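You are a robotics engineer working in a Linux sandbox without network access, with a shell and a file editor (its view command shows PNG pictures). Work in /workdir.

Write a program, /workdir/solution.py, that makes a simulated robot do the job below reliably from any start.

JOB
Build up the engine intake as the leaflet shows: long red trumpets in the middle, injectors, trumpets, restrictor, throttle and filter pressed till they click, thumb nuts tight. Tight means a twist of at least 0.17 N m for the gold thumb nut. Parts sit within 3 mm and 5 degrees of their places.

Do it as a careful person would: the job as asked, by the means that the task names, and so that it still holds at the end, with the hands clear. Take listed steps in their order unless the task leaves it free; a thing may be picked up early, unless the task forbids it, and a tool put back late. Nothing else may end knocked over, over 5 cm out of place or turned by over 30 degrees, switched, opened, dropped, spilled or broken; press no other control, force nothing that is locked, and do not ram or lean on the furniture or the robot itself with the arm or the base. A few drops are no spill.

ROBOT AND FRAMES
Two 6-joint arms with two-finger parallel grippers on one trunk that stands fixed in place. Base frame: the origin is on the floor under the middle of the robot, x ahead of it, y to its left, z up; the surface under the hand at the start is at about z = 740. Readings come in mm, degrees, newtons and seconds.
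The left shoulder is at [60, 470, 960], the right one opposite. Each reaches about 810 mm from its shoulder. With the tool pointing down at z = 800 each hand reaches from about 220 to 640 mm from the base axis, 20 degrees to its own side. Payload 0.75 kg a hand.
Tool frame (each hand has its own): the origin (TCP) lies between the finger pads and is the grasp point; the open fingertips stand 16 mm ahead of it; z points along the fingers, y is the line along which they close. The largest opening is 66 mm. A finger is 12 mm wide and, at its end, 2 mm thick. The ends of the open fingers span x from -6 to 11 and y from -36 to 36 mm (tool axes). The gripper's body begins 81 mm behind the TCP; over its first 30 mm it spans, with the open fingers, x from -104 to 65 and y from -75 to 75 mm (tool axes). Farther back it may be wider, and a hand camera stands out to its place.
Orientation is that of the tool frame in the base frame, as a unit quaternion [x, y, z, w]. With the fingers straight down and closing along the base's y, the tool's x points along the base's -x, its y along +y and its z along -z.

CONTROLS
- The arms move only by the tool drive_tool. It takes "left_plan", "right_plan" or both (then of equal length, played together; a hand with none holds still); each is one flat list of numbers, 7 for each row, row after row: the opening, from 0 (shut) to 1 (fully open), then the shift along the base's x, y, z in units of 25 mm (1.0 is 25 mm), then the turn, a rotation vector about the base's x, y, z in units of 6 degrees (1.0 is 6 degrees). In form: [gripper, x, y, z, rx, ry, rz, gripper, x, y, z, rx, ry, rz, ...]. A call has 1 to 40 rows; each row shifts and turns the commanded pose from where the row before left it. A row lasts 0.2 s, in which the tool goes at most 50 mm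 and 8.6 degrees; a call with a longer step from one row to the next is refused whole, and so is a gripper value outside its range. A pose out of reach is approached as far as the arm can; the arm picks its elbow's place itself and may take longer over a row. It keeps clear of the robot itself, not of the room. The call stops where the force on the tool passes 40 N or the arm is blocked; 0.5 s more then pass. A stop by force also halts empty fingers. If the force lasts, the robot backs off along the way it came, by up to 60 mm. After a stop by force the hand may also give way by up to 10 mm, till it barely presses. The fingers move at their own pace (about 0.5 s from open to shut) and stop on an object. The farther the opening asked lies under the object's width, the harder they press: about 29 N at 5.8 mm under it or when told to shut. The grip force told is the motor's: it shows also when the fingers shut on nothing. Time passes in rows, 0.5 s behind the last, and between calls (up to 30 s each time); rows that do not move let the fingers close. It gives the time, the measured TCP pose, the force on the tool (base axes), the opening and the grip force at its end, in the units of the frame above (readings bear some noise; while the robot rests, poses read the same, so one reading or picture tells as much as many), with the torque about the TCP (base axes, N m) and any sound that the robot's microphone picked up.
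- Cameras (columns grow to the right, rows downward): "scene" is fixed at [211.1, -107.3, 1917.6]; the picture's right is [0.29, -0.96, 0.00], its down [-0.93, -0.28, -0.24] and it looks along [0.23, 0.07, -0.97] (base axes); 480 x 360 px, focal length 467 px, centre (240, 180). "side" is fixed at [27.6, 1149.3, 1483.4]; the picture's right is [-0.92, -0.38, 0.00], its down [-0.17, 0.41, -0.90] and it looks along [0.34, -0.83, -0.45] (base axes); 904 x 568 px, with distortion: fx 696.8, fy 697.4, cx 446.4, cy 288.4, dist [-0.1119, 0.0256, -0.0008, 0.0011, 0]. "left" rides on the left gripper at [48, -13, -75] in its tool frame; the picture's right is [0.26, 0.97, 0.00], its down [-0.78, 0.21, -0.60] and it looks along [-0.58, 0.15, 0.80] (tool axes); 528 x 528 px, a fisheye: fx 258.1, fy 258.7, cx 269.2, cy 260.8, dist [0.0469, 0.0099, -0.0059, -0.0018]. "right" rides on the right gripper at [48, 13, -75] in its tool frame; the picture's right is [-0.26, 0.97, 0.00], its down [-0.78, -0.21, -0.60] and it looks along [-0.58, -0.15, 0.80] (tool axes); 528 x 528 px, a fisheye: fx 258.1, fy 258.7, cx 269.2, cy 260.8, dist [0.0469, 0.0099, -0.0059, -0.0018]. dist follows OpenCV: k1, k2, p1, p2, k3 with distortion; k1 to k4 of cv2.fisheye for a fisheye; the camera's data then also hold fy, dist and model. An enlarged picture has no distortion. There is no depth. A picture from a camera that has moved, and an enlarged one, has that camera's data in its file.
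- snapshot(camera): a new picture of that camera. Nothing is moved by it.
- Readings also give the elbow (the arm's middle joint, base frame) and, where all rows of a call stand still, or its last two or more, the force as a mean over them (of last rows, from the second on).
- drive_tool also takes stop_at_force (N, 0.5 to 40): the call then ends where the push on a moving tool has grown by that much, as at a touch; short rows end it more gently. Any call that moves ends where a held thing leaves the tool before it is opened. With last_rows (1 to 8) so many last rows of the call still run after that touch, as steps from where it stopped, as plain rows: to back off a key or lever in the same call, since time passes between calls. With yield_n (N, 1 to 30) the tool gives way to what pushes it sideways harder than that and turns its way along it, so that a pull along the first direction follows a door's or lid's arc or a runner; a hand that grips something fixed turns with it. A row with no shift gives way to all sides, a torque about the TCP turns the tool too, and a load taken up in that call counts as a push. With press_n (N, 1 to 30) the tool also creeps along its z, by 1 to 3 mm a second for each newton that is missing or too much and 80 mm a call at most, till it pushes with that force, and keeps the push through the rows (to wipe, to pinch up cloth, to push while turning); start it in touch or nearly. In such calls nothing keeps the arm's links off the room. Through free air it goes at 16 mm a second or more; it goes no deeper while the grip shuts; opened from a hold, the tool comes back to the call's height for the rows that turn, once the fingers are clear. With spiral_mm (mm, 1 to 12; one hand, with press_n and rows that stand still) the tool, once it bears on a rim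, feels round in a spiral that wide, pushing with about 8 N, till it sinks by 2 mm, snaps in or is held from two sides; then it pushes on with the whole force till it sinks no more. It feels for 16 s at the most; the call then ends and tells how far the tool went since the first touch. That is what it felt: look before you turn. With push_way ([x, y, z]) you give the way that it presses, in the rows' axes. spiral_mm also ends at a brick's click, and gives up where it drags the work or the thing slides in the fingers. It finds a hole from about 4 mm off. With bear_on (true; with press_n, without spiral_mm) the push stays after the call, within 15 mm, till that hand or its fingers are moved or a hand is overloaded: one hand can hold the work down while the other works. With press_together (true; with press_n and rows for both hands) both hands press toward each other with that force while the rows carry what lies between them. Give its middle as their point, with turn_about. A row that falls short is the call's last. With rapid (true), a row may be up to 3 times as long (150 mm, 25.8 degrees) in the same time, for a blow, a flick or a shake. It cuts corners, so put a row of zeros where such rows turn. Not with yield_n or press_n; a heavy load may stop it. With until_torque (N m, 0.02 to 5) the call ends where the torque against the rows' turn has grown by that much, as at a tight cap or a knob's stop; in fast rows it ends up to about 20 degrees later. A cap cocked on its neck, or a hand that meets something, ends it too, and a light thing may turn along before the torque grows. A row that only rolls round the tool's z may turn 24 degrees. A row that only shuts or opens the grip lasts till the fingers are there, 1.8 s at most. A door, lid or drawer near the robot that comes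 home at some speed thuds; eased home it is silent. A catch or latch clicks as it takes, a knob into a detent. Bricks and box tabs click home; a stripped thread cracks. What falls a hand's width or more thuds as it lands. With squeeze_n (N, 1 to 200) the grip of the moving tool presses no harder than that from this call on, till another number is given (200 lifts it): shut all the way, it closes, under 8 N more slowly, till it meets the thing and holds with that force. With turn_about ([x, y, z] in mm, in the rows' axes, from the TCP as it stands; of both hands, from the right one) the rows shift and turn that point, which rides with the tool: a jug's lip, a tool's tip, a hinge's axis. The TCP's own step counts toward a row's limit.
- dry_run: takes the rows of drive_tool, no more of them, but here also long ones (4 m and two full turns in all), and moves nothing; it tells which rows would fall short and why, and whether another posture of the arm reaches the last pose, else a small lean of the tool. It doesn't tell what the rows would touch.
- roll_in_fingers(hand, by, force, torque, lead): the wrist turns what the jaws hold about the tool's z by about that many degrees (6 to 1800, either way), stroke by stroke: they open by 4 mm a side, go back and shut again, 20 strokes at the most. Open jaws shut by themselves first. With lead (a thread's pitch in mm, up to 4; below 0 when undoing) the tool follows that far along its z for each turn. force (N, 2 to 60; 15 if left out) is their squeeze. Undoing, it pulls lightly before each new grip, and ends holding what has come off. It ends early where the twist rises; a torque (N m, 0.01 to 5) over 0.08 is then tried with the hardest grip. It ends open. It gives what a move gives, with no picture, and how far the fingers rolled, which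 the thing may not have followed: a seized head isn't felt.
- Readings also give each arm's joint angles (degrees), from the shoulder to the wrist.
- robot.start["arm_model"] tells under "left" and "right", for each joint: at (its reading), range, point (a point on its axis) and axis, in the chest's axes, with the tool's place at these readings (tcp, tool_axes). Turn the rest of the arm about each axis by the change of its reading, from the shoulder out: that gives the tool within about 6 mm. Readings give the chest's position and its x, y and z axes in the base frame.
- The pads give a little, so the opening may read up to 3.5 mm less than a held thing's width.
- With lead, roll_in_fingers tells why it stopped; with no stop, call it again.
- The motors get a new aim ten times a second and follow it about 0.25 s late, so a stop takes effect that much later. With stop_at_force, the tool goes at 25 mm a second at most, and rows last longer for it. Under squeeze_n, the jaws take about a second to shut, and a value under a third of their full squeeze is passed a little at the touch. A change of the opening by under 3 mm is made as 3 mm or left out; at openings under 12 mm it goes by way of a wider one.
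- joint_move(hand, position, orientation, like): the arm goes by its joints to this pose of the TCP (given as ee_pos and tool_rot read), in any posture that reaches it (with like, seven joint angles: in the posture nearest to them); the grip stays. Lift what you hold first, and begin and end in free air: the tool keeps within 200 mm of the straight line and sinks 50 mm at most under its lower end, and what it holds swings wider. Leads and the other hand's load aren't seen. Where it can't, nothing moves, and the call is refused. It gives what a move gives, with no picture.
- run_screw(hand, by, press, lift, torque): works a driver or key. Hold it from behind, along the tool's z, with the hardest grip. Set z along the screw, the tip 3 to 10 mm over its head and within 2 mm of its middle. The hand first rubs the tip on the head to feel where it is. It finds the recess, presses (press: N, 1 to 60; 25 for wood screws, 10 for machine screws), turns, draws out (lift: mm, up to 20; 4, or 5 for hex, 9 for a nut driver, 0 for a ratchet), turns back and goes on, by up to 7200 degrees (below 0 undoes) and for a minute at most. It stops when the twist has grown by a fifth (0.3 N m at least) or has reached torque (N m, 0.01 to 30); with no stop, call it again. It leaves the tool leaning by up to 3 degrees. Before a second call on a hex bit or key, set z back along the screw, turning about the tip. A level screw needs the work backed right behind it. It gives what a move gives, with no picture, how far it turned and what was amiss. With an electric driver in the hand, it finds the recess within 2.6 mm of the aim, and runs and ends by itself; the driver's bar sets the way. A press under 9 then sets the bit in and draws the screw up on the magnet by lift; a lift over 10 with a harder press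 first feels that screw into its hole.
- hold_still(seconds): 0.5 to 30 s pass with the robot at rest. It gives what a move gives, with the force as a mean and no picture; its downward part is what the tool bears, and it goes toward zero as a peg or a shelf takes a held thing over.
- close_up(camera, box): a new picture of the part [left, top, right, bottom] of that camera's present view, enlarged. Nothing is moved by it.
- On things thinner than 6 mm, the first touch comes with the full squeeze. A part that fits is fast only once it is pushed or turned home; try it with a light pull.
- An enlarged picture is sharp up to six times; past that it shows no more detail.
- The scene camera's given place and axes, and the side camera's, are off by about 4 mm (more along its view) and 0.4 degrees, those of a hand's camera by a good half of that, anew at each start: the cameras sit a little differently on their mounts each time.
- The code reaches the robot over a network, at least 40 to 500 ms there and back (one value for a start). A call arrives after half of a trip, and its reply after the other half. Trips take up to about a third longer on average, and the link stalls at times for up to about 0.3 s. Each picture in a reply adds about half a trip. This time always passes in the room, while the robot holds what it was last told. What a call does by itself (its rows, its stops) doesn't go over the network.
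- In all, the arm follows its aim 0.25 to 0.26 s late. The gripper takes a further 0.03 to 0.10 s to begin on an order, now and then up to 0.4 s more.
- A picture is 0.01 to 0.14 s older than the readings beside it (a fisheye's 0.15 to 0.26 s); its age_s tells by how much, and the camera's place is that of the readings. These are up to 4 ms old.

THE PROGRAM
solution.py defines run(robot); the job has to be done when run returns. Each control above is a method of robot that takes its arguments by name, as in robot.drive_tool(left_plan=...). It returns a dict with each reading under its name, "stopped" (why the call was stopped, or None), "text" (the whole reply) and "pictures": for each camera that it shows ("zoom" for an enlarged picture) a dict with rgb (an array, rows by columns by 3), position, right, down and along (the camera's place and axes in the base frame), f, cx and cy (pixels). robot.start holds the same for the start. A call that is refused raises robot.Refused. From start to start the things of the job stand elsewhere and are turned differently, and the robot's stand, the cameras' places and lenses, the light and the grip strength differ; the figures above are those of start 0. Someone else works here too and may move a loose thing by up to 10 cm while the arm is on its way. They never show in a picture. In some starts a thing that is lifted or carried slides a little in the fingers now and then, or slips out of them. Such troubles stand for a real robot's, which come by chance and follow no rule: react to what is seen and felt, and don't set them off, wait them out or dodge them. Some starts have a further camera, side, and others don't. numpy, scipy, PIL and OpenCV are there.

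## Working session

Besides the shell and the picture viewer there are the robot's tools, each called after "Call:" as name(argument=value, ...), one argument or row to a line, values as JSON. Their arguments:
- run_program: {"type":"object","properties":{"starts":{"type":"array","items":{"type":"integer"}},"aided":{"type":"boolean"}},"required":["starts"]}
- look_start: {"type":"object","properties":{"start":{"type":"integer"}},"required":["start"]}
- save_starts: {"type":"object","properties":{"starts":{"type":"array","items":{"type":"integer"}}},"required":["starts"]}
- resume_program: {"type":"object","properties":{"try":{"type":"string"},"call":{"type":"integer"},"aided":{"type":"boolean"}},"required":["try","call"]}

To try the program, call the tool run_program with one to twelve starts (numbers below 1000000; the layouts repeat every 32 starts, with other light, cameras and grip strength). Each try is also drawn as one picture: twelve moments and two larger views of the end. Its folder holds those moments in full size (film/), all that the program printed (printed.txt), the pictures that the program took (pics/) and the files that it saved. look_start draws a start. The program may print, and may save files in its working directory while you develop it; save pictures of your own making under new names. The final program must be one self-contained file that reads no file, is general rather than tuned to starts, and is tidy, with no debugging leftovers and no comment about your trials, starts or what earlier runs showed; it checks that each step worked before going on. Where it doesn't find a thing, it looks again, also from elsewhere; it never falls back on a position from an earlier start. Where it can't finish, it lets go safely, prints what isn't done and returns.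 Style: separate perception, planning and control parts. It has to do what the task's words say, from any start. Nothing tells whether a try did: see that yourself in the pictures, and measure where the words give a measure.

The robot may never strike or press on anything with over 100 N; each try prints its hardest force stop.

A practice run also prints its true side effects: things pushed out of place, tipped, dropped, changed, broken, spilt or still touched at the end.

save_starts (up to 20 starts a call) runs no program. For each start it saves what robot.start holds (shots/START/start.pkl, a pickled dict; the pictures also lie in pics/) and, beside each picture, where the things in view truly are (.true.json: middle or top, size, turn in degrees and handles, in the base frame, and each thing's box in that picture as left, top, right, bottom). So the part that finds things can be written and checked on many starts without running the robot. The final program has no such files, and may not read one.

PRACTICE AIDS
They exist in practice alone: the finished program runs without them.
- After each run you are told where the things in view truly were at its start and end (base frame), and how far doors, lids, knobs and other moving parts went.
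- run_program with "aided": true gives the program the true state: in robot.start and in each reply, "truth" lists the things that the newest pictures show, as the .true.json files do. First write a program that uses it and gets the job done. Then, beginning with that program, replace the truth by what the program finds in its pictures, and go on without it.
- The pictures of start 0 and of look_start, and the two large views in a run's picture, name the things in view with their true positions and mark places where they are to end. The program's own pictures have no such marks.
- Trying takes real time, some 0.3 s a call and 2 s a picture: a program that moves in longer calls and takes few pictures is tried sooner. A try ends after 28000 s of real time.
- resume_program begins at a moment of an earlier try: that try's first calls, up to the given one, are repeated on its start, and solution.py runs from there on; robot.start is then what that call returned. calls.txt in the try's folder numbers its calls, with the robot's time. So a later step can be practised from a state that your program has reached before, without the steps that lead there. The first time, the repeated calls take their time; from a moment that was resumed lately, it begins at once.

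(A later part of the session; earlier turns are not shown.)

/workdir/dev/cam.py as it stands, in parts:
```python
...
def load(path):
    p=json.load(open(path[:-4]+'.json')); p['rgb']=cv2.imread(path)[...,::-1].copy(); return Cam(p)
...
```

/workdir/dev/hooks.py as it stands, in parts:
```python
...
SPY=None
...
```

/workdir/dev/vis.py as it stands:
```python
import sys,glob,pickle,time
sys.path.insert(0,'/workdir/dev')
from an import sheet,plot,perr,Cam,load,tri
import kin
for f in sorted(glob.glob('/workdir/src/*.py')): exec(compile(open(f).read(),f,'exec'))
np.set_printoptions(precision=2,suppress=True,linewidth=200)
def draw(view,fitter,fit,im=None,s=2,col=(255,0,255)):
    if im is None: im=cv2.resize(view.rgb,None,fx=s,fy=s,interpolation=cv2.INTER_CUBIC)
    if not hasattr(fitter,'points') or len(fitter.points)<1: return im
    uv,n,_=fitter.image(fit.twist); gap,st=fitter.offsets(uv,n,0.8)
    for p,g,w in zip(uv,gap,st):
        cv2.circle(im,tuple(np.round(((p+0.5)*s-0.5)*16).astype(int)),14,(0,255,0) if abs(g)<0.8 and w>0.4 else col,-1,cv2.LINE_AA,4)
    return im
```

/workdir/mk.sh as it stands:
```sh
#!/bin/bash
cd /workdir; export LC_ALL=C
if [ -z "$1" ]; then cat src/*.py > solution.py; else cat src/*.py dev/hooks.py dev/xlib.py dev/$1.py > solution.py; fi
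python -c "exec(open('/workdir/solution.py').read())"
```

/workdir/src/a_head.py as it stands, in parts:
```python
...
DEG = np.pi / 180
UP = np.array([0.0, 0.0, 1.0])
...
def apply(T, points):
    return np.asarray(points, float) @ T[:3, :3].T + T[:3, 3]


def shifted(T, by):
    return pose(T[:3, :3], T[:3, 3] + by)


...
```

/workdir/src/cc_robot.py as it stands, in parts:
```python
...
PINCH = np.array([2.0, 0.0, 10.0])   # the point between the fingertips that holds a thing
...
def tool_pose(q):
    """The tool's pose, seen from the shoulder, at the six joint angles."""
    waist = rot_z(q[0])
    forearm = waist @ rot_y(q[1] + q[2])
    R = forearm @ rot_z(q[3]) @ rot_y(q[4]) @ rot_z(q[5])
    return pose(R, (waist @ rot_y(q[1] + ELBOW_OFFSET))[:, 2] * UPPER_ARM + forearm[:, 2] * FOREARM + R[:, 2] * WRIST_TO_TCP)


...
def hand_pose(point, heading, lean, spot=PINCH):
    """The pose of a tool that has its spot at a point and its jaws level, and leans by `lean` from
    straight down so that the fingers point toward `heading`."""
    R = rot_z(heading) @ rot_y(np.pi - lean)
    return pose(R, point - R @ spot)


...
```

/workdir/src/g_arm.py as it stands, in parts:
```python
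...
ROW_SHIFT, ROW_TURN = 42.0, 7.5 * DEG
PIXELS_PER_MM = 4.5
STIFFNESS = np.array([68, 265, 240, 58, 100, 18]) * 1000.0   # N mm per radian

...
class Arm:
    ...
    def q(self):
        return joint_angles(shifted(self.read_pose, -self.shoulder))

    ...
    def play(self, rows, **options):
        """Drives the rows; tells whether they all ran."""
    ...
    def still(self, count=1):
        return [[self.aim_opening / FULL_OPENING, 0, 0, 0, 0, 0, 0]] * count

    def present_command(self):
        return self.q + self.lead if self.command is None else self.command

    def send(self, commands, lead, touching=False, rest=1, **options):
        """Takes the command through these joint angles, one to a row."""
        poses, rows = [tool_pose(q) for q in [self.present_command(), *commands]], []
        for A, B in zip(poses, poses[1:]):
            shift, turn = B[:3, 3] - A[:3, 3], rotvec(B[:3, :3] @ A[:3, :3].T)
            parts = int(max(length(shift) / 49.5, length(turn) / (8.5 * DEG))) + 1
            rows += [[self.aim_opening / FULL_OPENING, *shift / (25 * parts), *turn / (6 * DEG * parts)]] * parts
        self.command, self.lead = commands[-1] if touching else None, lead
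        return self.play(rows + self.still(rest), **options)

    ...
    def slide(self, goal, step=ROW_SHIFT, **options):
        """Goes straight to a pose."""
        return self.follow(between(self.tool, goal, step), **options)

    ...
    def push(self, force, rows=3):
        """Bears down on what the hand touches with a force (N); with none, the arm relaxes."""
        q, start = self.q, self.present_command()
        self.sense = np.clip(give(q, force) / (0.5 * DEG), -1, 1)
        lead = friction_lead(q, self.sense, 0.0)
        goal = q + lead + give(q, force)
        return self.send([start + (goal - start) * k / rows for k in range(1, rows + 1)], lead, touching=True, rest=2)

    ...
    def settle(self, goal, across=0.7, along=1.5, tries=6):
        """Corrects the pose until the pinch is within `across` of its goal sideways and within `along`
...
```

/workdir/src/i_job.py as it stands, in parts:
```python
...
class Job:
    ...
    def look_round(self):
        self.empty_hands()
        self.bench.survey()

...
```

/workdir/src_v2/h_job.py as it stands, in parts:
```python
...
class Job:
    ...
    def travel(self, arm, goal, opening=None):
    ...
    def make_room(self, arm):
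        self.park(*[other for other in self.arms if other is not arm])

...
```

```bash
cd /workdir && grep -v ' fit ' runs/020_start1/log.txt | cut -c1-170 | head -110
```

```text
  10    8.3 SURVEY {'injec': 4, 'fuel ': 1, 'rack': 1, 'plenu': 1, 'short': 2, 'long ': 2, 'restr': 1, 'thumb': 4, 'air f': 1, 'throt': 1, 'pilla': 2}
  40   79.8 CHECKPOINT cal
  40   79.8 ===== injector [ -78.  -105.    15.5]
  40   79.8 PLAN 3.6 right lean 45 pick 5 place 6 [345. -28.] [424. -88. 756.]
  49   90.4 load [-0.5  0.5  0.3] tilt 0.8 open 14.9 T [345.0, -26.0] z[794.0, 847.0] yaw -91.0 tilt 0
  51   93.7 load [-0.5  0.5  0.2] tilt 0.3 open 14.9 T [424.0, -93.0] z[780.0, 833.0] yaw -90.0 tilt 1
  54   97.3 hover off [ 0.   0.  15.3  0.2 -0.   0. ] F [-3. -6.  2.] open 14.9
  55   99.0 low True off [ 0.1 -0.2  3.9  0.2 -0.1  0.1] F [-4. -6.  4.] open 14.9
  56  100.4 low True off [ 1.   0.2  1.6 -0.1 -0.   0.1] F [ -9. -13.  13.] open 14.9
  57  101.9 push 5 off [ 1.   0.1  1.5 -0.2  0.1  0.2] F [ 2.  2. 10.] open 14.9
  58  101.9 load [-0.4  0.6  0.1] tilt 0.1 open 14.9 T [424.0, -90.0] z[756.0, 809.0] yaw -90.0 tilt 1
  59  103.9   !  {}  ['heard: snap']
  59  103.9 push 8 off [ 0.2 -0.3  0.7  0.   0.2  0.4] F [ 1. -1. 12.] open 14.9
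  63  108.0 SEEN injector 0.62 [-1.2  0.3  1.3 -0.4 -0.   0.5] T [423.0, -90.0] z[755.0, 808.0] yaw -90.0 tilt 0
  63  108.0 ===== injector [-78.  -35.   15.5]
  63  108.0 PLAN 3.6 left lean 45 pick -7 place -6 [348. 137.] [424. -18. 756.]
  72  127.0 load [0.9 0.7 0.8] tilt 0.8 open 14.9 T [346.0, 137.0] z[791.0, 844.0] yaw -91.0 tilt 1
  74  130.5 load [0.8 0.7 0.8] tilt 0.3 open 14.9 T [424.0, -21.0] z[781.0, 835.0] yaw -90.0 tilt 1
  77  134.3 hover off [ 0.2  0.4 15.   0.1 -0.   0. ] F [ 0. -2.  4.] open 14.9
  79  137.2 low False off [ 2.4 -2.1 11.  -0.5  0.1 -0.5] F [-9. 14. 10.] open 14.9
  81  156.9   !  {'press_n': 8, 'spiral_mm': 3}  ['the left went: [0.0, 0.9, -1.9]']
  81  156.9 FELT off [ 6.1 -6.1  9.4 -1.8  1.7 -0.9] F [-6.  9. 15.] open 14.9
  87  163.6 load [0.9 0.7 1.1] tilt 16.2 open 14.9 T [423.0, -16.0] z[770.0, 828.0] yaw -90.0 tilt 17
  92  170.0 hover off [ 0.7 -0.2 15.4 -1.1  0.  -0.4] F [-2.  5.  3.] open 14.9
  94  172.9 low False off [ 2.2 -4.8 10.7 -1.5  0.7 -0.5] F [-4. 11.  5.] open 14.9
  96  193.0   !  {'press_n': 8, 'spiral_mm': 3}  ['the left went: [-1.8, 1.5, -1.9]']
  96  193.0 FELT off [ 4.1 -9.9  8.3 -3.7  3.4 -0.5] F [ 4. -7. 10.] open 14.9
  98  196.2 low True off [  4.8 -17.3  -2.4  -8.5   4.3  -3.1] F [-3.  8. 23.] open 14.9
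  99  197.7 push 5 off [  5.6 -19.   -1.7 -11.1   2.   -5.7] F [-2.  4. 32.] open 14.9
 101  197.7 load [-1.6  0.7 -0.1] tilt 5.0 open 14.9 T [422.0, -38.0] z[756.0, 811.0] yaw -95.0 tilt 4
 105  203.9 load [-1.7  0.7 -0. ] tilt 1.5 open 14.9 T [417.0, -18.0] z[772.0, 825.0] yaw -90.0 tilt 1
 107  206.9 hover off [-0.   0.1 14.8 -0.1 -0.2 -0.1] F [-4. 10.  6.] open 14.9
 109  209.8 low False off [ 3.2 -6.1 12.2 -1.  -0.3 -0.4] F [-2.  8. 12.] open 14.9
 111  218.3   !  {'press_n': 8, 'spiral_mm': 3} row 5 (left hand): SANK; CMD=MEAS ['the left went: [-1.2, -4.5, -7.4]']
 111  218.3 FELT off [  1.2 -14.1   5.2   1.2  -0.7  -5.7] F [-2.  5.  2.] open 15.2
 113  221.4 low False off [  4.1 -20.6  12.4   0.5   0.6  -5.4] F [-4. 10.  5.] open 14.9
 114  223.0 push 5 off [  3.3 -19.3  10.1   1.1   0.9  -5.1] F [ 1. -1.  1.] open 14.9
 115  223.0 load [-1.7  0.9 -0.7] tilt 2.6 open 14.9 T [427.0, -39.0] z[766.0, 821.0] yaw -95.0 tilt 3
 119  228.2 load [-2.   0.9 -0.4] tilt 0.9 open 14.9 T [422.0, -27.0] z[788.0, 841.0] yaw -91.0 tilt 1
 127  237.1 hover off [-0.  -2.1 17.1 -0.3  0.2 -0.5] F [-2.  6.  3.] open 14.9
 129  240.2 low False off [ 2.2 -7.2  9.6 -0.9  0.7 -0.3] F [-2. 10.  7.] open 14.9
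 131  259.7   !  {'press_n': 8, 'spiral_mm': 3}  ['the left went: [0.8, -1.9, -1.8]']
 131  259.7 FELT off [  6.1 -13.    7.8  -2.8   0.9  -1.4] F [-1. -0. 11.] open 14.9
 134  263.8 MISHAP the injector doesn't go in
 135  266.8   !  {}  ['the left wrist leant on something, up to 27 N']
 136  266.8 load [-2.   1.  -0.8] tilt 0.3 open 14.9 T [349.0, 143.0] z[778.0, 831.0] yaw -89.0 tilt 0
 137  268.1   !  {}  ['the left wrist leant on something, up to 4 N']
 138  268.9   !  {}  ['the left wrist leant on something, up to 4 N']
 139  269.6   !  {}  ['the left wrist leant on something, up to 4 N']
 142  271.9   !  {}  ['the left wrist leant on something, up to 4 N']
 143  272.7   !  {}  ['the left wrist leant on something, up to 4 N']
 144  273.4   !  {}  ['the left wrist leant on something, up to 4 N']
 144  273.4 low False off [-75.1 163.1  21.    0.3   0.1   0.6] F [0. 5. 7.] open 14.9
 145  275.0   !  {}  ['the left wrist leant on something, up to 4 N']
 156  281.9 SURVEY {'injec': 2, 'fuel ': 1, 'rack': 1, 'plenu': 1, 'short': 2, 'long ': 2, 'restr': 1, 'thumb': 4, 'air f': 1, 'throt': 1, 'pilla': 2}
 156  281.9 ===== injector [-78.  -35.   15.5]
 156  281.9 PLAN 3.7 left lean 45 pick -6 place -6 [351.  76.] [424. -18. 756.]
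 164  303.3 load [0.4 0.9 0.9] tilt 0.7 open 14.9 T [349.0, 74.0] z[793.0, 847.0] yaw -89.0 tilt 1
 166  306.4 load [1.7 0.9 0.7] tilt 1.4 open 14.9 T [422.0, -20.0] z[777.0, 830.0] yaw -87.0 tilt 2
 169  309.9 hover off [ 0.4 -0.4 15.4  0.3  0.7 -0.3] F [  6. -15.  -7.] open 14.9
 171  312.6 low False off [ 0.4 -0.1  8.7  0.1  0.2 -0.7] F [-5.  5. 10.] open 14.9
 173  332.1   !  {'press_n': 8, 'spiral_mm': 3}  ['the left went: [0.5, -0.5, -0.8]']
 173  332.1 FELT off [ 2.2 -0.6  1.7 -1.1  0.2  0.8] F [-5. 14. 12.] open 14.9
 174  333.7   !  {}  ['heard: snap']
 175  334.8   !  {} row 2 (left hand): the force on the tool passed its limit at 40 N (the readings are from after the stop); CMD=MEAS []
 175  334.8 low True off [ 4.1 -0.3  0.3 -4.  -0.3  2.8] F [-2. -1.  2.] open 14.9
 176  336.3 push 5 off [ 3.4  0.   0.  -3.9 -0.1  2.7] F [ 3. -8.  1.] open 14.9
 177  336.3 load [ 3.7  0.9 -0.8] tilt 0.5 open 14.9 T [423.0, -20.0] z[755.0, 808.0] yaw -88.0 tilt 1
 181  340.8 SEEN injector 0.63 [-1.4  0.3  1.5 -0.8 -0.   1.4] T [423.0, -20.0] z[755.0, 808.0] yaw -88.0 tilt 0
 181  340.8 ===== injector [-78.  105.   15.5]
 181  340.8 PLAN 3.5 left lean 45 pick -6 place -6 [351.  21.] [424. 122. 756.]
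 188  348.9 load [0.5 1.  1.8] tilt 0.4 open 14.9 T [348.0, 20.0] z[791.0, 844.0] yaw -104.0 tilt 0
 190  352.4 load [0.4 1.  1.8] tilt 0.6 open 14.9 T [424.0, 123.0] z[782.0, 835.0] yaw -103.0 tilt 0
 196  359.0 hover off [ 0.5  0.7 15.2 -0.1 -1.   0.7] F [-5.  7.  4.] open 14.9
 197  360.6 low True off [-0.2  0.2  3.6 -0.1 -1.1  0.5] F [-6.  5.  6.] open 14.9
 198  361.7 low True off [-0.4  0.2  0.3 -0.1 -1.3  0.3] F [-7.  8.  8.] open 14.9
 199  363.3 push 5 off [-0.5  0.6  0.1 -0.2 -1.1 -0.2] F [ 3. -4.  8.] open 14.9
 200  363.3 load [0.4 0.6 1.7] tilt 1.7 open 14.9 T [424.0, 120.0] z[756.0, 810.0] yaw -104.0 tilt 2
 201  365.3 push 8 off [-0.9  0.8  0.2  0.2 -1.7 -0.5] F [ 4. -6. 11.] open 14.9
 202  366.8 push 14 off [-1.   0.8  0.   0.4 -1.5 -0.8] F [ 4. -3. 17.] open 14.9
 203  368.4   !  {}  ['heard: snap']
 203  368.4 push 20 off [-1.3  1.  -1.1  0.4 -1.2 -0.7] F [ 4. -7. 21.] open 14.9
 207  372.6 SEEN injector 0.42 [-1.3  0.3  0.3 -0.3 -0.   0.6] T [423.0, 121.0] z[755.0, 808.0] yaw -104.0 tilt 0
 207  372.6 ===== injector [-78.   35.   15.5]
 207  372.6 MISHAP no injector was found
 216  377.4 SURVEY {'injec': 0, 'fuel ': 1, 'rack': 1, 'plenu': 1, 'short': 2, 'long ': 2, 'restr': 1, 'thumb': 4, 'air f': 1, 'throt': 1, 'pilla': 2}
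 216  377.4 ===== injector [-78.   35.   15.5]
 216  377.4 MISHAP no injector was found
 224  377.4 SURVEY {'injec': 0, 'fuel ': 1, 'rack': 1, 'plenu': 1, 'short': 2, 'long ': 2, 'restr': 1, 'thumb': 4, 'air f': 1, 'throt': 1, 'pilla': 2}
 224  377.4 ===== injector [-78.   35.   15.5]
 224  377.4 MISHAP no injector was found
 232  377.4 SURVEY {'injec': 0, 'fuel ': 1, 'rack': 1, 'plenu': 1, 'short': 2, 'long ': 2, 'restr': 1, 'thumb': 4, 'air f': 1, 'throt': 1, 'pilla': 2}
 232  377.4 ===== injector [-78.   35.   15.5]
 232  377.4 MISHAP no injector was found
 240  377.4 SURVEY {'injec': 0, 'fuel ': 1, 'rack': 1, 'plenu': 1, 'short': 2, 'long ': 2, 'restr': 1, 'thumb': 4, 'air f': 1, 'throt': 1, 'pilla': 2}
 240  377.4 ===== injector [-78.   35.   15.5]
 240  377.4 MISHAP no injector was found
 248  377.4 SURVEY {'injec': 0, 'fuel ': 1, 'rack': 1, 'plenu': 1, 'short': 2, 'long ': 2, 'restr': 1, 'thumb': 4, 'air f': 1, 'throt': 1, 'pilla': 2}
 248  377.4 ===== injector [-78.   35.   15.5]
 248  377.4 MISHAP no injector was found
 248  377.4 TROUBLE no injector was found
```

```bash
cd /workdir && cat dev/m1.py; grep -v ' fit ' runs/020_start0/log.txt | cut -c1-150 | awk '$1<=330' | grep -E 'hover|low|FELT|!|MISH|====|STROK' | head -70
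```

```text
from vis import *
def calls(run,name):
    L=pickle.load(open(f'/workdir/runs/{run}/calls.pkl','rb')); sh=np.array([60,470.*(1 if name=='left' else -1),960])
    out=[]; cmd=None; last=None
    for n,f,kw,r in L:
        if name+'_ee_pos' not in r: continue
        T=pose(Rotation.from_quat(r[name+'_tool_rot']).as_matrix(),np.array(r[name+'_ee_pos'])-sh); q=joint_angles(T)
        if cmd is None: cmd=T; last=q; continue
        rows=np.reshape(kw.get(name+'_plan',[]),(-1,7))
        if not len(rows): continue
        path=[joint_angles(cmd)]
        for w in rows: cmd=pose(rot_of(w[4:]*6*DEG)@cmd[:3,:3],cmd[:3,3]+25*w[1:4]); path.append(joint_angles(cmd))
        if r['stopped']: cmd=T
        out.append(dict(n=n,q=q,q0=last,c=joint_angles(cmd),c0=path[0],path=np.array(path),stopped=r['stopped'],rows=len(rows),F=np.array(r[name+'_force']),M=np.array(r[name+'_moment']),T=T,cmd=cmd,opening=r[name+'_opening'])); last=q
    return out
if __name__=='__main__':
    for d in calls(sys.argv[1],sys.argv[2]):
        if int(sys.argv[3])<=d['n']<=int(sys.argv[4]):
            print(d['n'],d['rows'],'dc',(d['c']-d['c0'])/DEG,'dq',(d['q']-d['q0'])/DEG,'q-c',(d['q']-d['c'])/DEG,'S' if d['stopped'] else '')
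  41   96.8 ===== injector [ -78.  -105.    15.5]
  58  122.6 hover off [ 0.8 -0.2 14.8 -0.7  0.7 -1. ] F [-2. -3.  2.] open 14.9
  60  126.3 low False off [ 2.7  0.4 10.2 -1.2  1.  -0.3] F [-10. -10.  14.] open 14.9
  62  134.0   !  {'press_n': 8, 'spiral_mm': 3} row 5 (right hand): SANK; CMD=MEAS ['the right went: [0.0, -0.5, -0.9]', 'heard: snap']
  62  134.0 FELT off [ 3.9  0.3  1.2 -3.   0.2 -0.2] F [-2. -0.  1.] open 14.9
  64  137.3 low True off [ 3.  -0.   0.9 -3.1  0.1 -0.4] F [-2.  0.  3.] open 14.9
  70  144.7 ===== injector [-78.  -35.   15.5]
  90  174.1 hover off [ 1.  -0.5 15.7 -0.3  0.6 -0.1] F [-4. -6.  3.] open 14.9
  92  177.9 low False off [ 1.6  0.3  9.6 -0.6  0.4  0.1] F [-8. -9. 10.] open 14.9
  94  198.2   !  {'press_n': 8, 'spiral_mm': 3}  ['the right went: [-2.5, -1.9, -0.4]']
  94  198.2 FELT off [ 0.9 -0.2  1.6 -4.3 -1.9 -0.2] F [ 2. -3. 10.] open 14.9
  96  201.4 low True off [  5.5   1.3   0.7 -12.4  -5.4   1. ] F [ 1. -1. 25.] open 15.5
 101  208.5   !  {} row 3 (right hand): the force on the tool passed its limit at 40 N (the readings are from after the stop); CMD=MEAS []
 107  217.3 hover off [-0.2 -0.6 15.2 -0.2  0.3 -0.6] F [-0. -4.  2.] open 15.2
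 108  219.1 low True off [ 0.  -0.5  5.3 -0.3  0.4 -0.6] F [ -5. -10.   5.] open 15.2
 109  220.8 low True off [ 0.2  0.1  2.2 -0.3  0.6 -0.7] F [ -7. -12.   8.] open 15.2
 114  229.1   !  {}  ['heard: snap']
 118  234.1 ===== injector [-78.  105.   15.5]
 134  268.2 hover off [ 0.8  0.3 15.5 -0.4  0.  -0.1] F [-1.  2.  4.] open 14.9
 136  271.9 low False off [ 2.2 -0.8 11.1 -1.1 -0.2 -0.3] F [-12.  14.  11.] open 14.9
 138  291.9   !  {'press_n': 8, 'spiral_mm': 3}  ['the left went: [0.2, 0.6, -0.4]']
 138  291.9 FELT off [ 7.1 -4.1 11.5 -3.1  1.2 -0.1] F [-6.  8. 15.] open 14.9
 148  307.2 hover off [ 0.3  0.1 14.7 -0.6 -0.1  0.4] F [ 0. -3.  2.] open 14.9
 150  310.8 low False off [ 2.1 -1.1 10.4 -1.4 -0.3  0.1] F [-10.  15.  13.] open 14.9
 152  330.7   !  {'press_n': 8, 'spiral_mm': 3}  ['the left went: [-2.2, 2.7, -0.6]']
 152  330.7 FELT off [ 4.  -3.1 11.2 -4.   1.9  0.6] F [-3.  4. 13.] open 14.9
 159  341.1 hover off [ 0.3 -0.3 16.2  0.1 -0.1 -0.1] F [-4.  7.  3.] open 14.9
 161  344.9 low False off [ 1.1 -1.1 10.4 -0.6 -0.5 -0.3] F [-6.  4. 12.] open 14.9
 163  352.7   !  {'press_n': 8, 'spiral_mm': 3} row 5 (left hand): SANK; CMD=MEAS ['the left went: [-1.8, 1.6, -9.9]']
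 163  352.7 FELT off [ 0.9 -0.2  1.6 -2.1 -0.3 -0.1] F [-4.  6.  4.] open 14.9
 165  356.1 low True off [ 0.9 -0.5  2.  -2.1  0.6  0.5] F [-0. -2. -0.] open 14.9
 181  381.3   !  {}  ['heard: snap']
 186  387.5 ===== injector [-78.   35.   15.5]
 208  429.3 hover off [ 1.2 -1.5 14.8 -0.3  0.2 -0.6] F [1. 0. 1.] open 14.9
 209  431.1 low True off [ 0.2  0.1  8.4 -0.5  0.1 -0.5] F [-1. -3.  4.] open 14.9
 211  434.5 low True off [ 0.   0.2  2.3 -0.8  0.1 -0.3] F [6. 6. 4.] open 14.9
 228  462.1   !  {}  ['heard: snap']
 234  470.4 ===== pillar [-78.  -70.   13.9]
 249  504.2 hover off [-0.  -0.4 81.1  0.2 -0.2 -0. ] F [-2.  0.  2.] open 16.7
 250  506.2 low True off [-0.3  0.  72.2  0.1  0.  -0. ] F [ 3. -5.  5.] open 16.7
 256  519.3 low False off [ 0.6 -0.5  2.3 -0.   0.3 -0. ] F [-9. 10.  6.] open 16.4
 262  527.0 ===== pillar [-78.   70.   13.9]
 277  552.8 hover off [ 0.2 -0.3 80.1  0.1  0.5 -0. ] F [ 2. -2.  4.] open 16.7
 278  554.7 low True off [ 0.  -1.  72.5  0.1  0.6 -0. ] F [ 2. -2.  4.] open 16.7
 283  566.2 low True off [-0.1 -1.3  1.   0.3  1.4 -0. ] F [-1.  1.  6.] open 16.7
 290  575.9 ===== fuel rail [-78.   0.  60.]
 308  612.5 hover off [-0.1  0.1 35.3  0.5  0.3 -0.2] F [-2. -0.  1.] open 22.0
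 309  614.5 low True off [-0.8 -0.8 24.6  0.7  0.1 -0.1] F [4. 5. 2.] open 22.0
 311  618.9 low True off [-0.2 -0.1  0.6  1.  -0.2 -0.1] F [2. 2. 6.] open 22.0
 318  629.1 ===== thumb nut [-78. -70.  78.]
```

```bash
cd /workdir/dev && python m1.py 020_start0 right 51 60; echo; python m1.py 020_start0 right 81 92; echo; python m1.py 020_start1 left 74 79; echo;  python m1.py 020_start0 left 127 136
```

```text
53 4 dc [ 0.31  1.94 -1.25 -1.95 -0.83  2.25] dq [ 0.22  2.42 -0.77 -2.65 -0.74  3.28] q-c [-0.22 -0.75  1.71 -1.33 -0.31  1.28] 
54 2 dc [ 0.36  0.01 -0.01  0.51  1.34 -0.45] dq [ 0.15  0.02 -0.02  0.01  0.38 -0.5 ] q-c [-0.43 -0.74  1.7  -1.82 -1.26  1.23] 
55 2 dc [ 0.22  0.01 -0.01  0.47  0.77  0.29] dq [ 0.29  0.   -0.02  0.26  0.79  0.85] q-c [-0.35 -0.74  1.69 -2.03 -1.24  1.8 ] 
56 2 dc [-0.16  0.01  0.    0.1   0.06 -0.83] dq [-0.02  0.05 -0.03  0.7   0.12 -1.56] q-c [-0.21 -0.7   1.66 -1.43 -1.18  1.06] 
57 2 dc [-0.   -0.    0.   -0.74 -0.    0.96] dq [-0.01  0.03  0.   -1.15  0.11  1.5 ] q-c [-0.22 -0.66  1.66 -1.83 -1.06  1.61] 
58 2 dc [ 0.18  0.   -0.    0.53  0.02 -0.53] dq [ 0.11  0.02 -0.11  0.38  0.22 -0.22] q-c [-0.29 -0.64  1.56 -1.99 -0.86  1.92] 
59 5 dc [ 0.09  1.56  0.12 -2.51 -0.57  2.97] dq [-0.    0.77  0.05 -2.11 -0.27  1.79] q-c [-0.39 -1.42  1.49 -1.6  -0.56  0.74] 
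60 4 dc [-0.07  0.06 -0.28  0.08 -0.03 -0.16] dq [-0.03  0.07 -0.15 -0.06  0.05 -0.27] q-c [-0.35 -1.41  1.62 -1.73 -0.48  0.63] 

81 9 dc [ -7.67   9.2  -12.58   6.21   2.86  -6.7 ] dq [ -7.52   7.73 -13.15   6.6    3.31  -6.75] q-c [ 0.02 -0.15 -0.39 -0.14  0.21  0.07] 
84 3 dc [ 0.33  1.3  -1.01 -1.32 -0.62  1.26] dq [ 0.22  1.55 -0.56 -1.21 -0.05  1.38] q-c [-0.09  0.1   0.06 -0.04  0.79  0.2 ] 
85 2 dc [ 0.08  0.   -0.01  0.03 -0.02 -0.37] dq [-0.02  0.01  0.01 -0.11 -0.27 -0.56] q-c [-0.19  0.11  0.07 -0.18  0.54 -0.  ] 
86 2 dc [ 0.13 -0.    0.01  0.25  0.44  0.54] dq [ 0.22 -0.06  0.03 -0.08  0.08  0.86] q-c [-0.1   0.05  0.1  -0.52  0.18  0.32] 
87 2 dc [-0.29  0.01 -0.01  0.26  0.09 -0.71] dq [-0.03  0.   -0.01 -0.   -0.02 -0.02] q-c [ 0.17  0.05  0.1  -0.78  0.07  1.01] 
88 2 dc [-0.16  0.01 -0.01  0.37  0.22 -0.64] dq [-0.13  0.06 -0.05  0.69  0.24 -1.36] q-c [ 0.2   0.1   0.06 -0.46  0.1   0.28] 
89 2 dc [ 0.1  -0.01  0.01 -0.68 -0.2   0.99] dq [ 0.04  0.07 -0.08 -0.29  0.18  0.81] q-c [ 0.14  0.19 -0.03 -0.07  0.48  0.1 ] 
90 2 dc [ 0.1  -0.    0.   -0.26 -0.12  0.13] dq [-0.01 -0.02  0.04 -0.57 -0.12 -0.02] q-c [ 0.03  0.17  0.   -0.38  0.49 -0.04] 
91 6 dc [ 0.1   1.5  -0.16 -1.02 -0.62  1.61] dq [ 0.06  0.81 -0.06 -0.97 -0.35  1.34] q-c [-0.01 -0.52  0.11 -0.33  0.76 -0.31] 
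92 4 dc [-0.05  0.02 -0.04  0.   -0.02 -0.05] dq [-0.03 -0.07  0.16 -0.15 -0.26 -0.03] q-c [ 0.01 -0.61  0.31 -0.48  0.52 -0.29] 

76 4 dc [ 0.17  1.08  0.34  1.14 -1.35 -1.55] dq [ 0.22  1.05  0.33  1.08 -1.12 -1.39] q-c [-0.61  0.28  0.08  0.83  0.78 -1.02] 
77 2 dc [-0.07 -0.    0.   -0.33 -0.23 -0.  ] dq [ 0.02  0.03  0.07 -0.05 -0.3  -0.09] q-c [-0.52  0.31  0.14  1.1   0.71 -1.1 ] 
78 5 dc [-0.13  1.34 -1.01  1.11 -0.67 -1.34] dq [-0.06  0.78 -0.27  1.21 -0.43 -0.97] q-c [-0.44 -0.25  0.88  1.21  0.96 -0.72] 
79 4 dc [ 0.18  0.16 -0.34 -0.34  0.07  0.23] dq [ 0.06  0.02 -0.12 -0.06 -0.17  0.32] q-c [-0.57 -0.4   1.09  1.49  0.72 -0.64] 

128 10 dc [  9.72  11.72 -16.81  -4.06  -7.85  20.06] dq [  9.9   10.6  -17.27  -3.9   -7.39  19.86] q-c [-0.1  -0.27  1.17  1.56  0.07 -1.56] 
131 3 dc [ 0.56  0.1   0.83  0.15 -3.7   0.92] dq [ 0.39  0.06  0.89  0.7  -3.83  0.3 ] q-c [-0.28 -0.31  1.23  2.12 -0.06 -2.18] 
132 2 dc [ 0.2   0.   -0.   -0.48  0.18  0.19] dq [ 0.03  0.01  0.03 -0.41  0.01  0.12] q-c [-0.44 -0.3   1.26  2.19 -0.24 -2.25] 
133 2 dc [ 0.18  0.   -0.    0.43  0.06 -0.15] dq [ 0.33  0.04  0.1  -0.15  0.06  0.31] q-c [-0.29 -0.27  1.36  1.61 -0.24 -1.8 ] 
134 2 dc [-0.35 -0.    0.    0.85 -0.27 -0.84] dq [-0.19 -0.03  0.11  1.38 -0.11 -1.17] q-c [-0.13 -0.29  1.47  2.14 -0.08 -2.12] 
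135 6 dc [-0.09  1.46 -0.2   1.95 -0.61 -2.41] dq [-0.17  0.76 -0.03  1.89 -0.01 -1.63] q-c [-0.22 -1.    1.63  2.07  0.52 -1.34] 
136 4 dc [ 0.16  0.05 -0.75 -0.07  0.01  0.1 ] dq [-0.01  0.12 -0.25 -0.    0.13 -0.04] q-c [-0.39 -0.94  2.14  2.14  0.64 -1.49] 
```

```bash
cd /workdir && cat > dev/x9.py <<'EOF'
def main(robot):
    job=Job(robot); job.look_round(); arm=job.arms[1]
    T=hand_pose(np.array([470,-100,900.]),0,42*DEG); job.travel(arm,shifted(T,30*UP),20); arm.slide(T,5)
    out=[]; c=arm.present_command(); arm.command=c
    def rec(tag): out.append((tag,arm.command.copy(),arm.q.copy(),np.array(arm.reply['right_joint angles']),arm.reply['clock']))
    rec('start')
    for j,size in ((4,0.2),(3,0.4),(0,0.06)):
        for s in [1]*6+[-1]*9+[1]*3:
            c=c+np.eye(6)[j]*s*size*DEG; arm.send([c],arm.lead,touching=True); rec('step%d'%j)
            arm.play(arm.still(5)); rec('wait')
    for s in [1]*6+[-1]*9+[1]*3:
        c=c+np.eye(6)[4]*s*0.2*DEG; arm.send([c+np.eye(6)[5]*8*DEG,c],arm.lead,touching=True); rec('wig4')
    pickle.dump(out,open('id.pkl','wb'))
EOF
./mk.sh x9
```

```text
(no output)
```

Call:
run_program(
  starts=[1],
)

```text
start 1: the program ran to its end; ended at 182 s after 138 calls; force stops 0; side effects: none; picture: runs/021_start1/film.png
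truly, at the start (base frame, mm): rail pillar middle [507.0, 198.0, 763.0], turned -86.0 degrees; rail pillar middle [564.0, 248.0, 763.0], turned -76.0 degrees; fuel rail middle [265.0, -92.0, 749.0], turned -93.0 degrees; plenum cover middle [439.0, 337.0, 778.0], turned -3.0 degrees; fuel injector middle [347.0, 135.0, 773.0], turned -91.0 degrees; fuel injector middle [346.0, 80.0, 773.0], turned -91.0 degrees; fuel injector middle [345.0, 25.0, 773.0], turned -91.0 degrees; fuel injector middle [344.0, -30.0, 773.0], turned -91.0 degrees; gold thumb nut middle [287.0, 219.0, 746.0], turned -118.0 degrees; gold thumb nut middle [338.0, 226.0, 746.0], turned -121.0 degrees; short intake trumpet middle [458.0, -193.0, 758.0], turned -89.0 degrees; long intake trumpet middle [340.0, -282.0, 765.0], turned -81.0 degrees; long intake trumpet middle [348.0, -141.0, 765.0], turned -92.0 degrees; short intake trumpet middle [380.0, -407.0, 758.0], turned -83.0 degrees; gold thumb nut middle [393.0, 225.0, 746.0], turned -79.0 degrees; gold thumb nut middle [512.0, 237.0, 746.0], turned -102.0 degrees
truly, at the end (base frame, mm): rail pillar middle [507.0, 198.0, 763.0], turned -86.0 degrees; rail pillar middle [564.0, 248.0, 763.0], turned -76.0 degrees; fuel rail middle [265.0, -92.0, 749.0], turned -93.0 degrees; plenum cover middle [439.0, 337.0, 778.0], turned -3.0 degrees; fuel injector middle [347.0, 135.0, 773.0], turned -91.0 degrees; fuel injector middle [346.0, 80.0, 773.0], turned -91.0 degrees; fuel injector middle [345.0, 25.0, 773.0], turned -91.0 degrees; fuel injector middle [344.0, -30.0, 773.0], turned -91.0 degrees; gold thumb nut middle [287.0, 219.0, 746.0], turned -118.0 degrees; gold thumb nut middle [338.0, 226.0, 746.0], turned -121.0 degrees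; short intake trumpet middle [458.0, -193.0, 758.0], turned -89.0 degrees; long intake trumpet middle [340.0, -282.0, 765.0], turned -81.0 degrees; long intake trumpet middle [348.0, -141.0, 765.0], turned -92.0 degrees; short intake trumpet middle [380.0, -407.0, 758.0], turned -83.0 degrees; gold thumb nut middle [393.0, 225.0, 746.0], turned -79.0 degrees; gold thumb nut middle [512.0, 237.0, 746.0], turned -102.0 degrees
real 83s
```

```bash
cd /workdir/dev && cat > t16.py <<'EOF'
from vis import *
out=pickle.load(open('/workdir/runs/021_start1/id.pkl','rb'))
c0,q0,j0=out[0][1],out[0][2],out[0][3]; print(q0/DEG,j0)
i=1
while i<len(out):
    tag,c,q,j,t=out[i]; k=int(tag[-1]); w=out[i+1] if i+1<len(out) and out[i+1][0]=='wait' else None
    f=lambda v:' '.join('%5.2f'%a for a in v)
    print(tag,'%5.2f |'%((c-c0)[k]/DEG),f((q-q0)/DEG),'| wait',f((w[2]-q)[[0,3,4,5]]/DEG) if w else '')
    i+=2 if w else 1
EOF
python t16.py
```

```text
[ 53.68  27.69  90.39 -48.97  46.12  84.15] [ 53.7  27.8   0.   90.2 -48.9  46.2  84.1]
step4  0.20 |  0.02  0.07  0.06  0.02  0.15 -0.01 | wait  0.01 -0.07 -0.06  0.10
step4  0.40 |  0.02  0.09  0.20 -0.09  0.00  0.05 | wait  0.02 -0.04  0.10  0.03
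step4  0.60 |  0.05  0.08  0.35 -0.20 -0.00  0.07 | wait  0.00 -0.05 -0.04  0.07
step4  0.80 |  0.01  0.10  0.42  0.16  0.45 -0.11 | wait -0.00  0.01  0.01 -0.02
step4  1.00 |  0.00  0.15  0.34  0.18  0.47 -0.15 | wait -0.01 -0.03 -0.03  0.04
step4  1.20 | -0.01  0.14  0.40  0.15  0.43 -0.11 | wait  0.04  0.00  0.20  0.07
step4  1.00 |  0.03  0.22  0.28  0.14  0.69 -0.18 | wait  0.00  0.00  0.00  0.00
step4  0.80 | -0.02  0.16  0.38  0.13  0.49 -0.25 | wait -0.00  0.01  0.01 -0.02
step4  0.60 | -0.03  0.25  0.01  0.33  0.66 -0.55 | wait -0.01  0.03  0.02 -0.05
step4  0.40 | -0.03  0.29 -0.05  0.27  0.25 -0.35 | wait  0.00 -0.01 -0.01  0.02
step4  0.20 | -0.04  0.31 -0.06  0.27  0.23 -0.35 | wait -0.00  0.00 -0.00 -0.00
step4  0.00 | -0.03  0.35 -0.12  0.27  0.25 -0.36 | wait -0.00  0.01  0.01 -0.02
step4 -0.20 | -0.04  0.37 -0.07  0.19 -0.53 -0.25 | wait -0.03 -0.12 -0.25  0.05
step4 -0.40 | -0.08  0.30  0.11  0.07 -0.78 -0.20 | wait  0.03  0.08  0.21  0.00
step4 -0.60 | -0.05  0.39 -0.03  0.14 -0.58 -0.18 | wait -0.00  0.02  0.02 -0.04
step4 -0.40 | -0.04  0.40 -0.05  0.14 -0.57 -0.18 | wait  0.03 -0.04  0.16  0.13
step4 -0.20 | -0.05  0.40  0.11  0.02 -0.64  0.09 | wait  0.05 -0.07  0.09  0.08
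step4  0.00 | -0.01  0.43  0.20 -0.09 -0.58  0.23 | wait -0.05  0.16 -0.06 -0.26
step3  0.40 | -0.05  0.44  0.21  0.06 -0.61  0.10 | wait -0.01 -0.04 -0.04  0.04
step3  0.80 | -0.04  0.46  0.28  0.33 -0.52  0.28 | wait  0.00 -0.01  0.04  0.12
step3  1.20 | -0.02  0.46  0.27  0.64 -0.47  0.08 | wait -0.00 -0.04 -0.04  0.06
step3  1.60 | -0.06  0.45  0.32  1.13 -0.22  0.11 | wait -0.01  0.03 -0.02 -0.14
step3  2.00 | -0.01  0.48  0.25  1.99 -0.30 -0.03 | wait  0.00 -0.01 -0.01  0.02
step3  2.40 | -0.01  0.48  0.26  1.98 -0.31 -0.02 | wait  0.00 -0.01 -0.01  0.02
step3  2.00 | -0.04  0.50  0.21  2.22 -0.33 -0.34 | wait -0.04  0.00 -0.15  0.03
step3  1.60 | -0.06  0.53  0.14  1.89 -0.35 -0.13 | wait -0.01 -0.02 -0.02  0.02
step3  1.20 | -0.04  0.58  0.18  0.94 -0.33  0.30 | wait -0.03 -0.01 -0.19 -0.06
step3  0.80 | -0.05  0.57  0.18  0.96 -0.41  0.05 | wait -0.01  0.03  0.02 -0.05
step3  0.40 | -0.07  0.54  0.17  0.35 -0.49 -0.02 | wait  0.00  0.00  0.00  0.00
step3  0.00 | -0.07  0.54  0.17  0.35 -0.49 -0.02 | wait -0.00  0.01  0.01 -0.02
step3 -0.40 | -0.08  0.55  0.17 -0.38 -0.50 -0.02 | wait -0.01  0.01 -0.00 -0.02
step3 -0.80 | -0.09  0.56  0.15 -0.37 -0.50 -0.04 | wait  0.00  0.00  0.00  0.00
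step3 -1.20 | -0.09  0.61  0.08 -1.02 -0.45  0.01 | wait -0.01  0.01 -0.00 -0.02
step3 -0.80 | -0.11  0.60  0.09 -1.02 -0.51 -0.11 | wait  0.00  0.00  0.00  0.00
step3 -0.40 | -0.07  0.64  0.06 -0.54 -0.37 -0.21 | wait -0.00  0.02  0.02 -0.04
step3  0.00 | -0.09  0.61 -0.07  0.05  0.03 -0.33 | wait -0.01  0.07 -0.02  0.05
step0  0.06 | -0.10  0.64 -0.21  0.14  0.03 -0.31 | wait  0.02  0.01  0.02  0.01
step0  0.12 | -0.06  0.67 -0.26  0.15  0.07 -0.31 | wait  0.02 -0.01  0.00  0.03
step0  0.18 | -0.05  0.68 -0.26  0.14  0.07 -0.28 | wait  0.03 -0.00  0.14 -0.03
step0  0.24 |  0.03  0.66  0.17  0.04 -0.49  0.07 | wait  0.00 -0.02 -0.02  0.04
step0  0.30 |  0.04  0.63  0.23  0.01 -0.51  0.12 | wait  0.01 -0.02 -0.01  0.03
step0  0.36 |  0.05  0.63  0.25 -0.00 -0.52  0.15 | wait  0.01  0.02  0.02 -0.02
step0  0.30 |  0.06  0.64  0.20  0.03 -0.48  0.11 | wait  0.01  0.01  0.01 -0.00
step0  0.24 |  0.06  0.63  0.20  0.05 -0.51 -0.01 | wait  0.01 -0.01  0.00  0.02
step0  0.18 |  0.07  0.62  0.22  0.04 -0.51  0.01 | wait  0.00 -0.02 -0.02  0.04
step0  0.12 |  0.07  0.59  0.26  0.03 -0.52  0.03 | wait  0.01  0.02  0.02 -0.02
step0  0.06 |  0.08  0.60  0.23  0.04 -0.50  0.01 | wait -0.01 -0.01 -0.01  0.00
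step0  0.00 |  0.06  0.55  0.30  0.04 -0.68 -0.06 | wait  0.02 -0.03 -0.02  0.06
step0 -0.06 |  0.10  0.63  0.26  0.00 -0.57 -0.03 | wait -0.00 -0.03 -0.03  0.04
step0 -0.12 |  0.02  0.56  0.12  0.30  0.00 -0.46 | wait  0.01 -0.03  0.07  0.11
step0 -0.18 | -0.13  0.56  0.05  0.36 -0.01 -0.54 | wait -0.00 -0.03  0.02  0.00
step0 -0.12 | -0.12  0.61 -0.08  0.35  0.08 -0.47 | wait  0.01  0.02  0.02 -0.02
step0 -0.06 | -0.13  0.62 -0.13  0.38  0.10 -0.51 | wait -0.00  0.02  0.02 -0.04
step0  0.00 | -0.17  0.63 -0.19  0.42  0.10 -0.60 | wait  0.01  0.02  0.02 -0.02
wig4  0.20 | -0.15  0.64 -0.03  0.03 -0.19 -0.03 | wait 
wig4  0.40 | -0.15  0.62  0.02  0.12  0.12  0.41 | wait 
wig4  0.60 | -0.14  0.60  0.04  0.08  0.40  0.22 | wait 
wig4  0.80 | -0.16  0.59  0.03  0.22  0.48 -0.04 | wait 
wig4  1.00 | -0.10  0.65 -0.02  0.01  0.94  0.34 | wait 
wig4  1.20 | -0.09  0.64  0.09 -0.05  0.88  0.45 | wait 
wig4  1.00 | -0.12  0.65  0.06 -0.18  0.75  0.18 | wait 
wig4  0.80 | -0.12  0.65  0.13  0.13  0.64 -0.21 | wait 
wig4  0.60 | -0.10  0.62  0.11 -0.00  0.40  0.11 | wait 
wig4  0.40 | -0.10  0.61  0.13  0.01  0.28  0.14 | wait 
wig4  0.20 | -0.09  0.63  0.09  0.04  0.16  0.05 | wait 
wig4  0.00 | -0.09  0.55  0.21  0.05 -0.13  0.03 | wait 
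wig4 -0.20 | -0.08  0.62  0.11 -0.04 -0.40 -0.04 | wait 
wig4 -0.40 | -0.09  0.62  0.08 -0.00 -0.52  0.21 | wait 
wig4 -0.60 | -0.11  0.62  0.11  0.03 -0.89 -0.05 | wait 
wig4 -0.40 | -0.09  0.64  0.15 -0.18 -0.89  0.25 | wait 
wig4 -0.20 | -0.11  0.62  0.13 -0.03 -0.61  0.13 | wait 
wig4  0.00 | -0.12  0.57  0.26  0.03 -0.44  0.04 | wait 
```

```bash
cd /workdir && python - <<'EOF'
def sub(path, old, new, count=1):
    s=open(path).read()
    assert old in s, (path, old[:60])
    open(path,'w').write(s.replace(old,new,count))
p='src/g_arm.py'
sub(p,'''    def send(self, commands, lead, touching=False, rest=1, **options):
        """Takes the command through these joint angles, one to a row."""
        poses, rows = [tool_pose(q) for q in [self.present_command(), *commands]], []
''','''    def send(self, commands, lead, touching=False, rest=0, **options):
        """Takes the command through these joint angles, one to a row. The wrist follows small turns only
        along with larger ones, so the hand rolls a little to and fro in rows that hardly turn it."""
        path, rows = [self.present_command()], []
        for k, q in enumerate(commands):
            turning = np.abs(q - path[-1]).max() > 3 * DEG
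            path.append(q if turning else q + DITHER / 2 * (-1) ** (len(commands) - k))
        poses = [tool_pose(q) for q in [*path, commands[-1] + DITHER, commands[-1]]]
''')
sub(p,'lead, touching=True, rest=2)','lead, touching=True, rest=1)')
sub(p,'PIXELS_PER_MM = 4.5','PIXELS_PER_MM = 4.5\nDITHER = np.array([0, 0, 0, 0, 0, 1.5]) * DEG')
EOF
cat > dev/x9.py <<'EOF'
def main(robot):
    global DITHER
    job=Job(robot); job.look_round(); rng=np.random.default_rng(0); out=[]
    for arm,P,h,l in ((job.arms[0],[424,-18,900.],-6,45),(job.arms[1],[520,-60,920.],40,30)):
        job.make_room(arm)
        T0=hand_pose(np.array(P),h*DEG,l*DEG); job.travel(arm,shifted(T0,30*UP),20)
        for trial in range(24):
            d=(0,1.5,3)[trial%3]; DITHER=np.eye(6)[5]*d*DEG
            T=shifted(T0,rng.normal(size=3)*3); arm.slide(shifted(T,16*UP+rng.normal(size=3)*1.5),8)
            miss=lambda G:apply(arm.tool,PINCH)-apply(G,PINCH)
            time.sleep(3)
            arm.slide(shifted(T,5*UP),5); e0=miss(shifted(T,5*UP)); n=SPY.n
            arm.settle(shifted(T,5*UP),0.5,2.0); e1=miss(shifted(T,5*UP)); n=SPY.n-n
            arm.slide(shifted(T,-4*UP),3); e2=miss(shifted(T,-4*UP))
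            out.append((arm.name,d,e0,n,e1,e2))
    pickle.dump(out,open('id.pkl','wb'))
    for name in ('left','right'):
        for d in (0,1.5,3):
            r=[o for o in out if o[:2]==(name,d)]; f=lambda k:'%s+-%s'%(np.mean([o[k] for o in r],0).round(1),np.std([o[k] for o in r],0).round(1))
            print(name,d,f(2),np.mean([o[3] for o in r]),f(4),f(5))
EOF
./mk.sh x9
```

```text
(no output)
```

Call:
run_program(
  starts=[1],
)

```text
start 1: the program ran to its end; ended at 678 s after 382 calls; force stops 0; side effects: none; picture: runs/022_start1/film.png
truly, at the start (base frame, mm): rail pillar middle [507.0, 198.0, 763.0], turned -86.0 degrees; rail pillar middle [564.0, 248.0, 763.0], turned -76.0 degrees; fuel rail middle [265.0, -92.0, 749.0], turned -93.0 degrees; plenum cover middle [439.0, 337.0, 778.0], turned -3.0 degrees; fuel injector middle [347.0, 135.0, 773.0], turned -91.0 degrees; fuel injector middle [346.0, 80.0, 773.0], turned -91.0 degrees; fuel injector middle [345.0, 25.0, 773.0], turned -91.0 degrees; fuel injector middle [344.0, -30.0, 773.0], turned -91.0 degrees; gold thumb nut middle [287.0, 219.0, 746.0], turned -118.0 degrees; gold thumb nut middle [338.0, 226.0, 746.0], turned -121.0 degrees; short intake trumpet middle [458.0, -193.0, 758.0], turned -89.0 degrees; long intake trumpet middle [340.0, -282.0, 765.0], turned -81.0 degrees; long intake trumpet middle [348.0, -141.0, 765.0], turned -92.0 degrees; short intake trumpet middle [380.0, -407.0, 758.0], turned -83.0 degrees; gold thumb nut middle [393.0, 225.0, 746.0], turned -79.0 degrees; gold thumb nut middle [512.0, 237.0, 746.0], turned -102.0 degrees
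truly, at the end (base frame, mm): rail pillar middle [507.0, 198.0, 763.0], turned -86.0 degrees; rail pillar middle [564.0, 248.0, 763.0], turned -76.0 degrees; fuel rail middle [265.0, -92.0, 749.0], turned -93.0 degrees; plenum cover middle [439.0, 337.0, 778.0], turned -3.0 degrees; fuel injector middle [347.0, 135.0, 773.0], turned -91.0 degrees; fuel injector middle [346.0, 80.0, 773.0], turned -91.0 degrees; fuel injector middle [345.0, 25.0, 773.0], turned -91.0 degrees; fuel injector middle [344.0, -30.0, 773.0], turned -91.0 degrees; gold thumb nut middle [287.0, 219.0, 746.0], turned -118.0 degrees; gold thumb nut middle [338.0, 226.0, 746.0], turned -121.0 degrees; short intake trumpet middle [458.0, -193.0, 758.0], turned -89.0 degrees; long intake trumpet middle [340.0, -282.0, 765.0], turned -81.0 degrees; long intake trumpet middle [348.0, -141.0, 765.0], turned -92.0 degrees; short intake trumpet middle [380.0, -407.0, 758.0], turned -83.0 degrees; gold thumb nut middle [393.0, 225.0, 746.0], turned -79.0 degrees; gold thumb nut middle [512.0, 237.0, 746.0], turned -102.0 degrees
left 0 [-0.5  1.2 -0.6]+-[0.9 0.9 1.3] 4.375 [-0.2  0.  -0.7]+-[0.2 0.7 0.8] [-0.5 -0.2  1. ]+-[0.8 1.6 1.4]
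left 1.5 [-0.2  1.7 -3.4]+-[1.3 0.8 1.6] 4.125 [ 0.   0.  -0.3]+-[0.6 0.4 1. ] [-1.   0.7 -1.3]+-[1.  1.6 2.4]
left 3 [-0.5  0.7 -1.9]+-[1.2 1.9 2.4] 3.875 [-0.1 -0.3 -0.3]+-[0.6 0.6 0.9] [-1.   0.2 -0.9]+-[0.7 1.2 1.8]
right 0 [ 0.2 -0.6 -0.3]+-[0.7 0.9 1.6] 5.25 [-0.2  0.1 -0.4]+-[0.4 0.5 1. ] [-0.5 -1.4 -1.5]+-[0.8 0.9 1.5]
right 1.5 [-1.3 -0.5 -2.7]+-[1.2 0.7 2.7] 5.625 [ 0.2 -0.3 -0. ]+-[0.8 0.7 1.1] [-1.4 -0.9 -2.2]+-[0.5 0.6 2.1]
right 3 [-0.7 -0.2 -2.7]+-[0.7 1.6 1.9] 4.875 [ 0.  -0.  -0.6]+-[0.6 0.2 0.7] [-1.7 -1.4 -2.1]+-[0.9 1.  2.3]
real 383s
```

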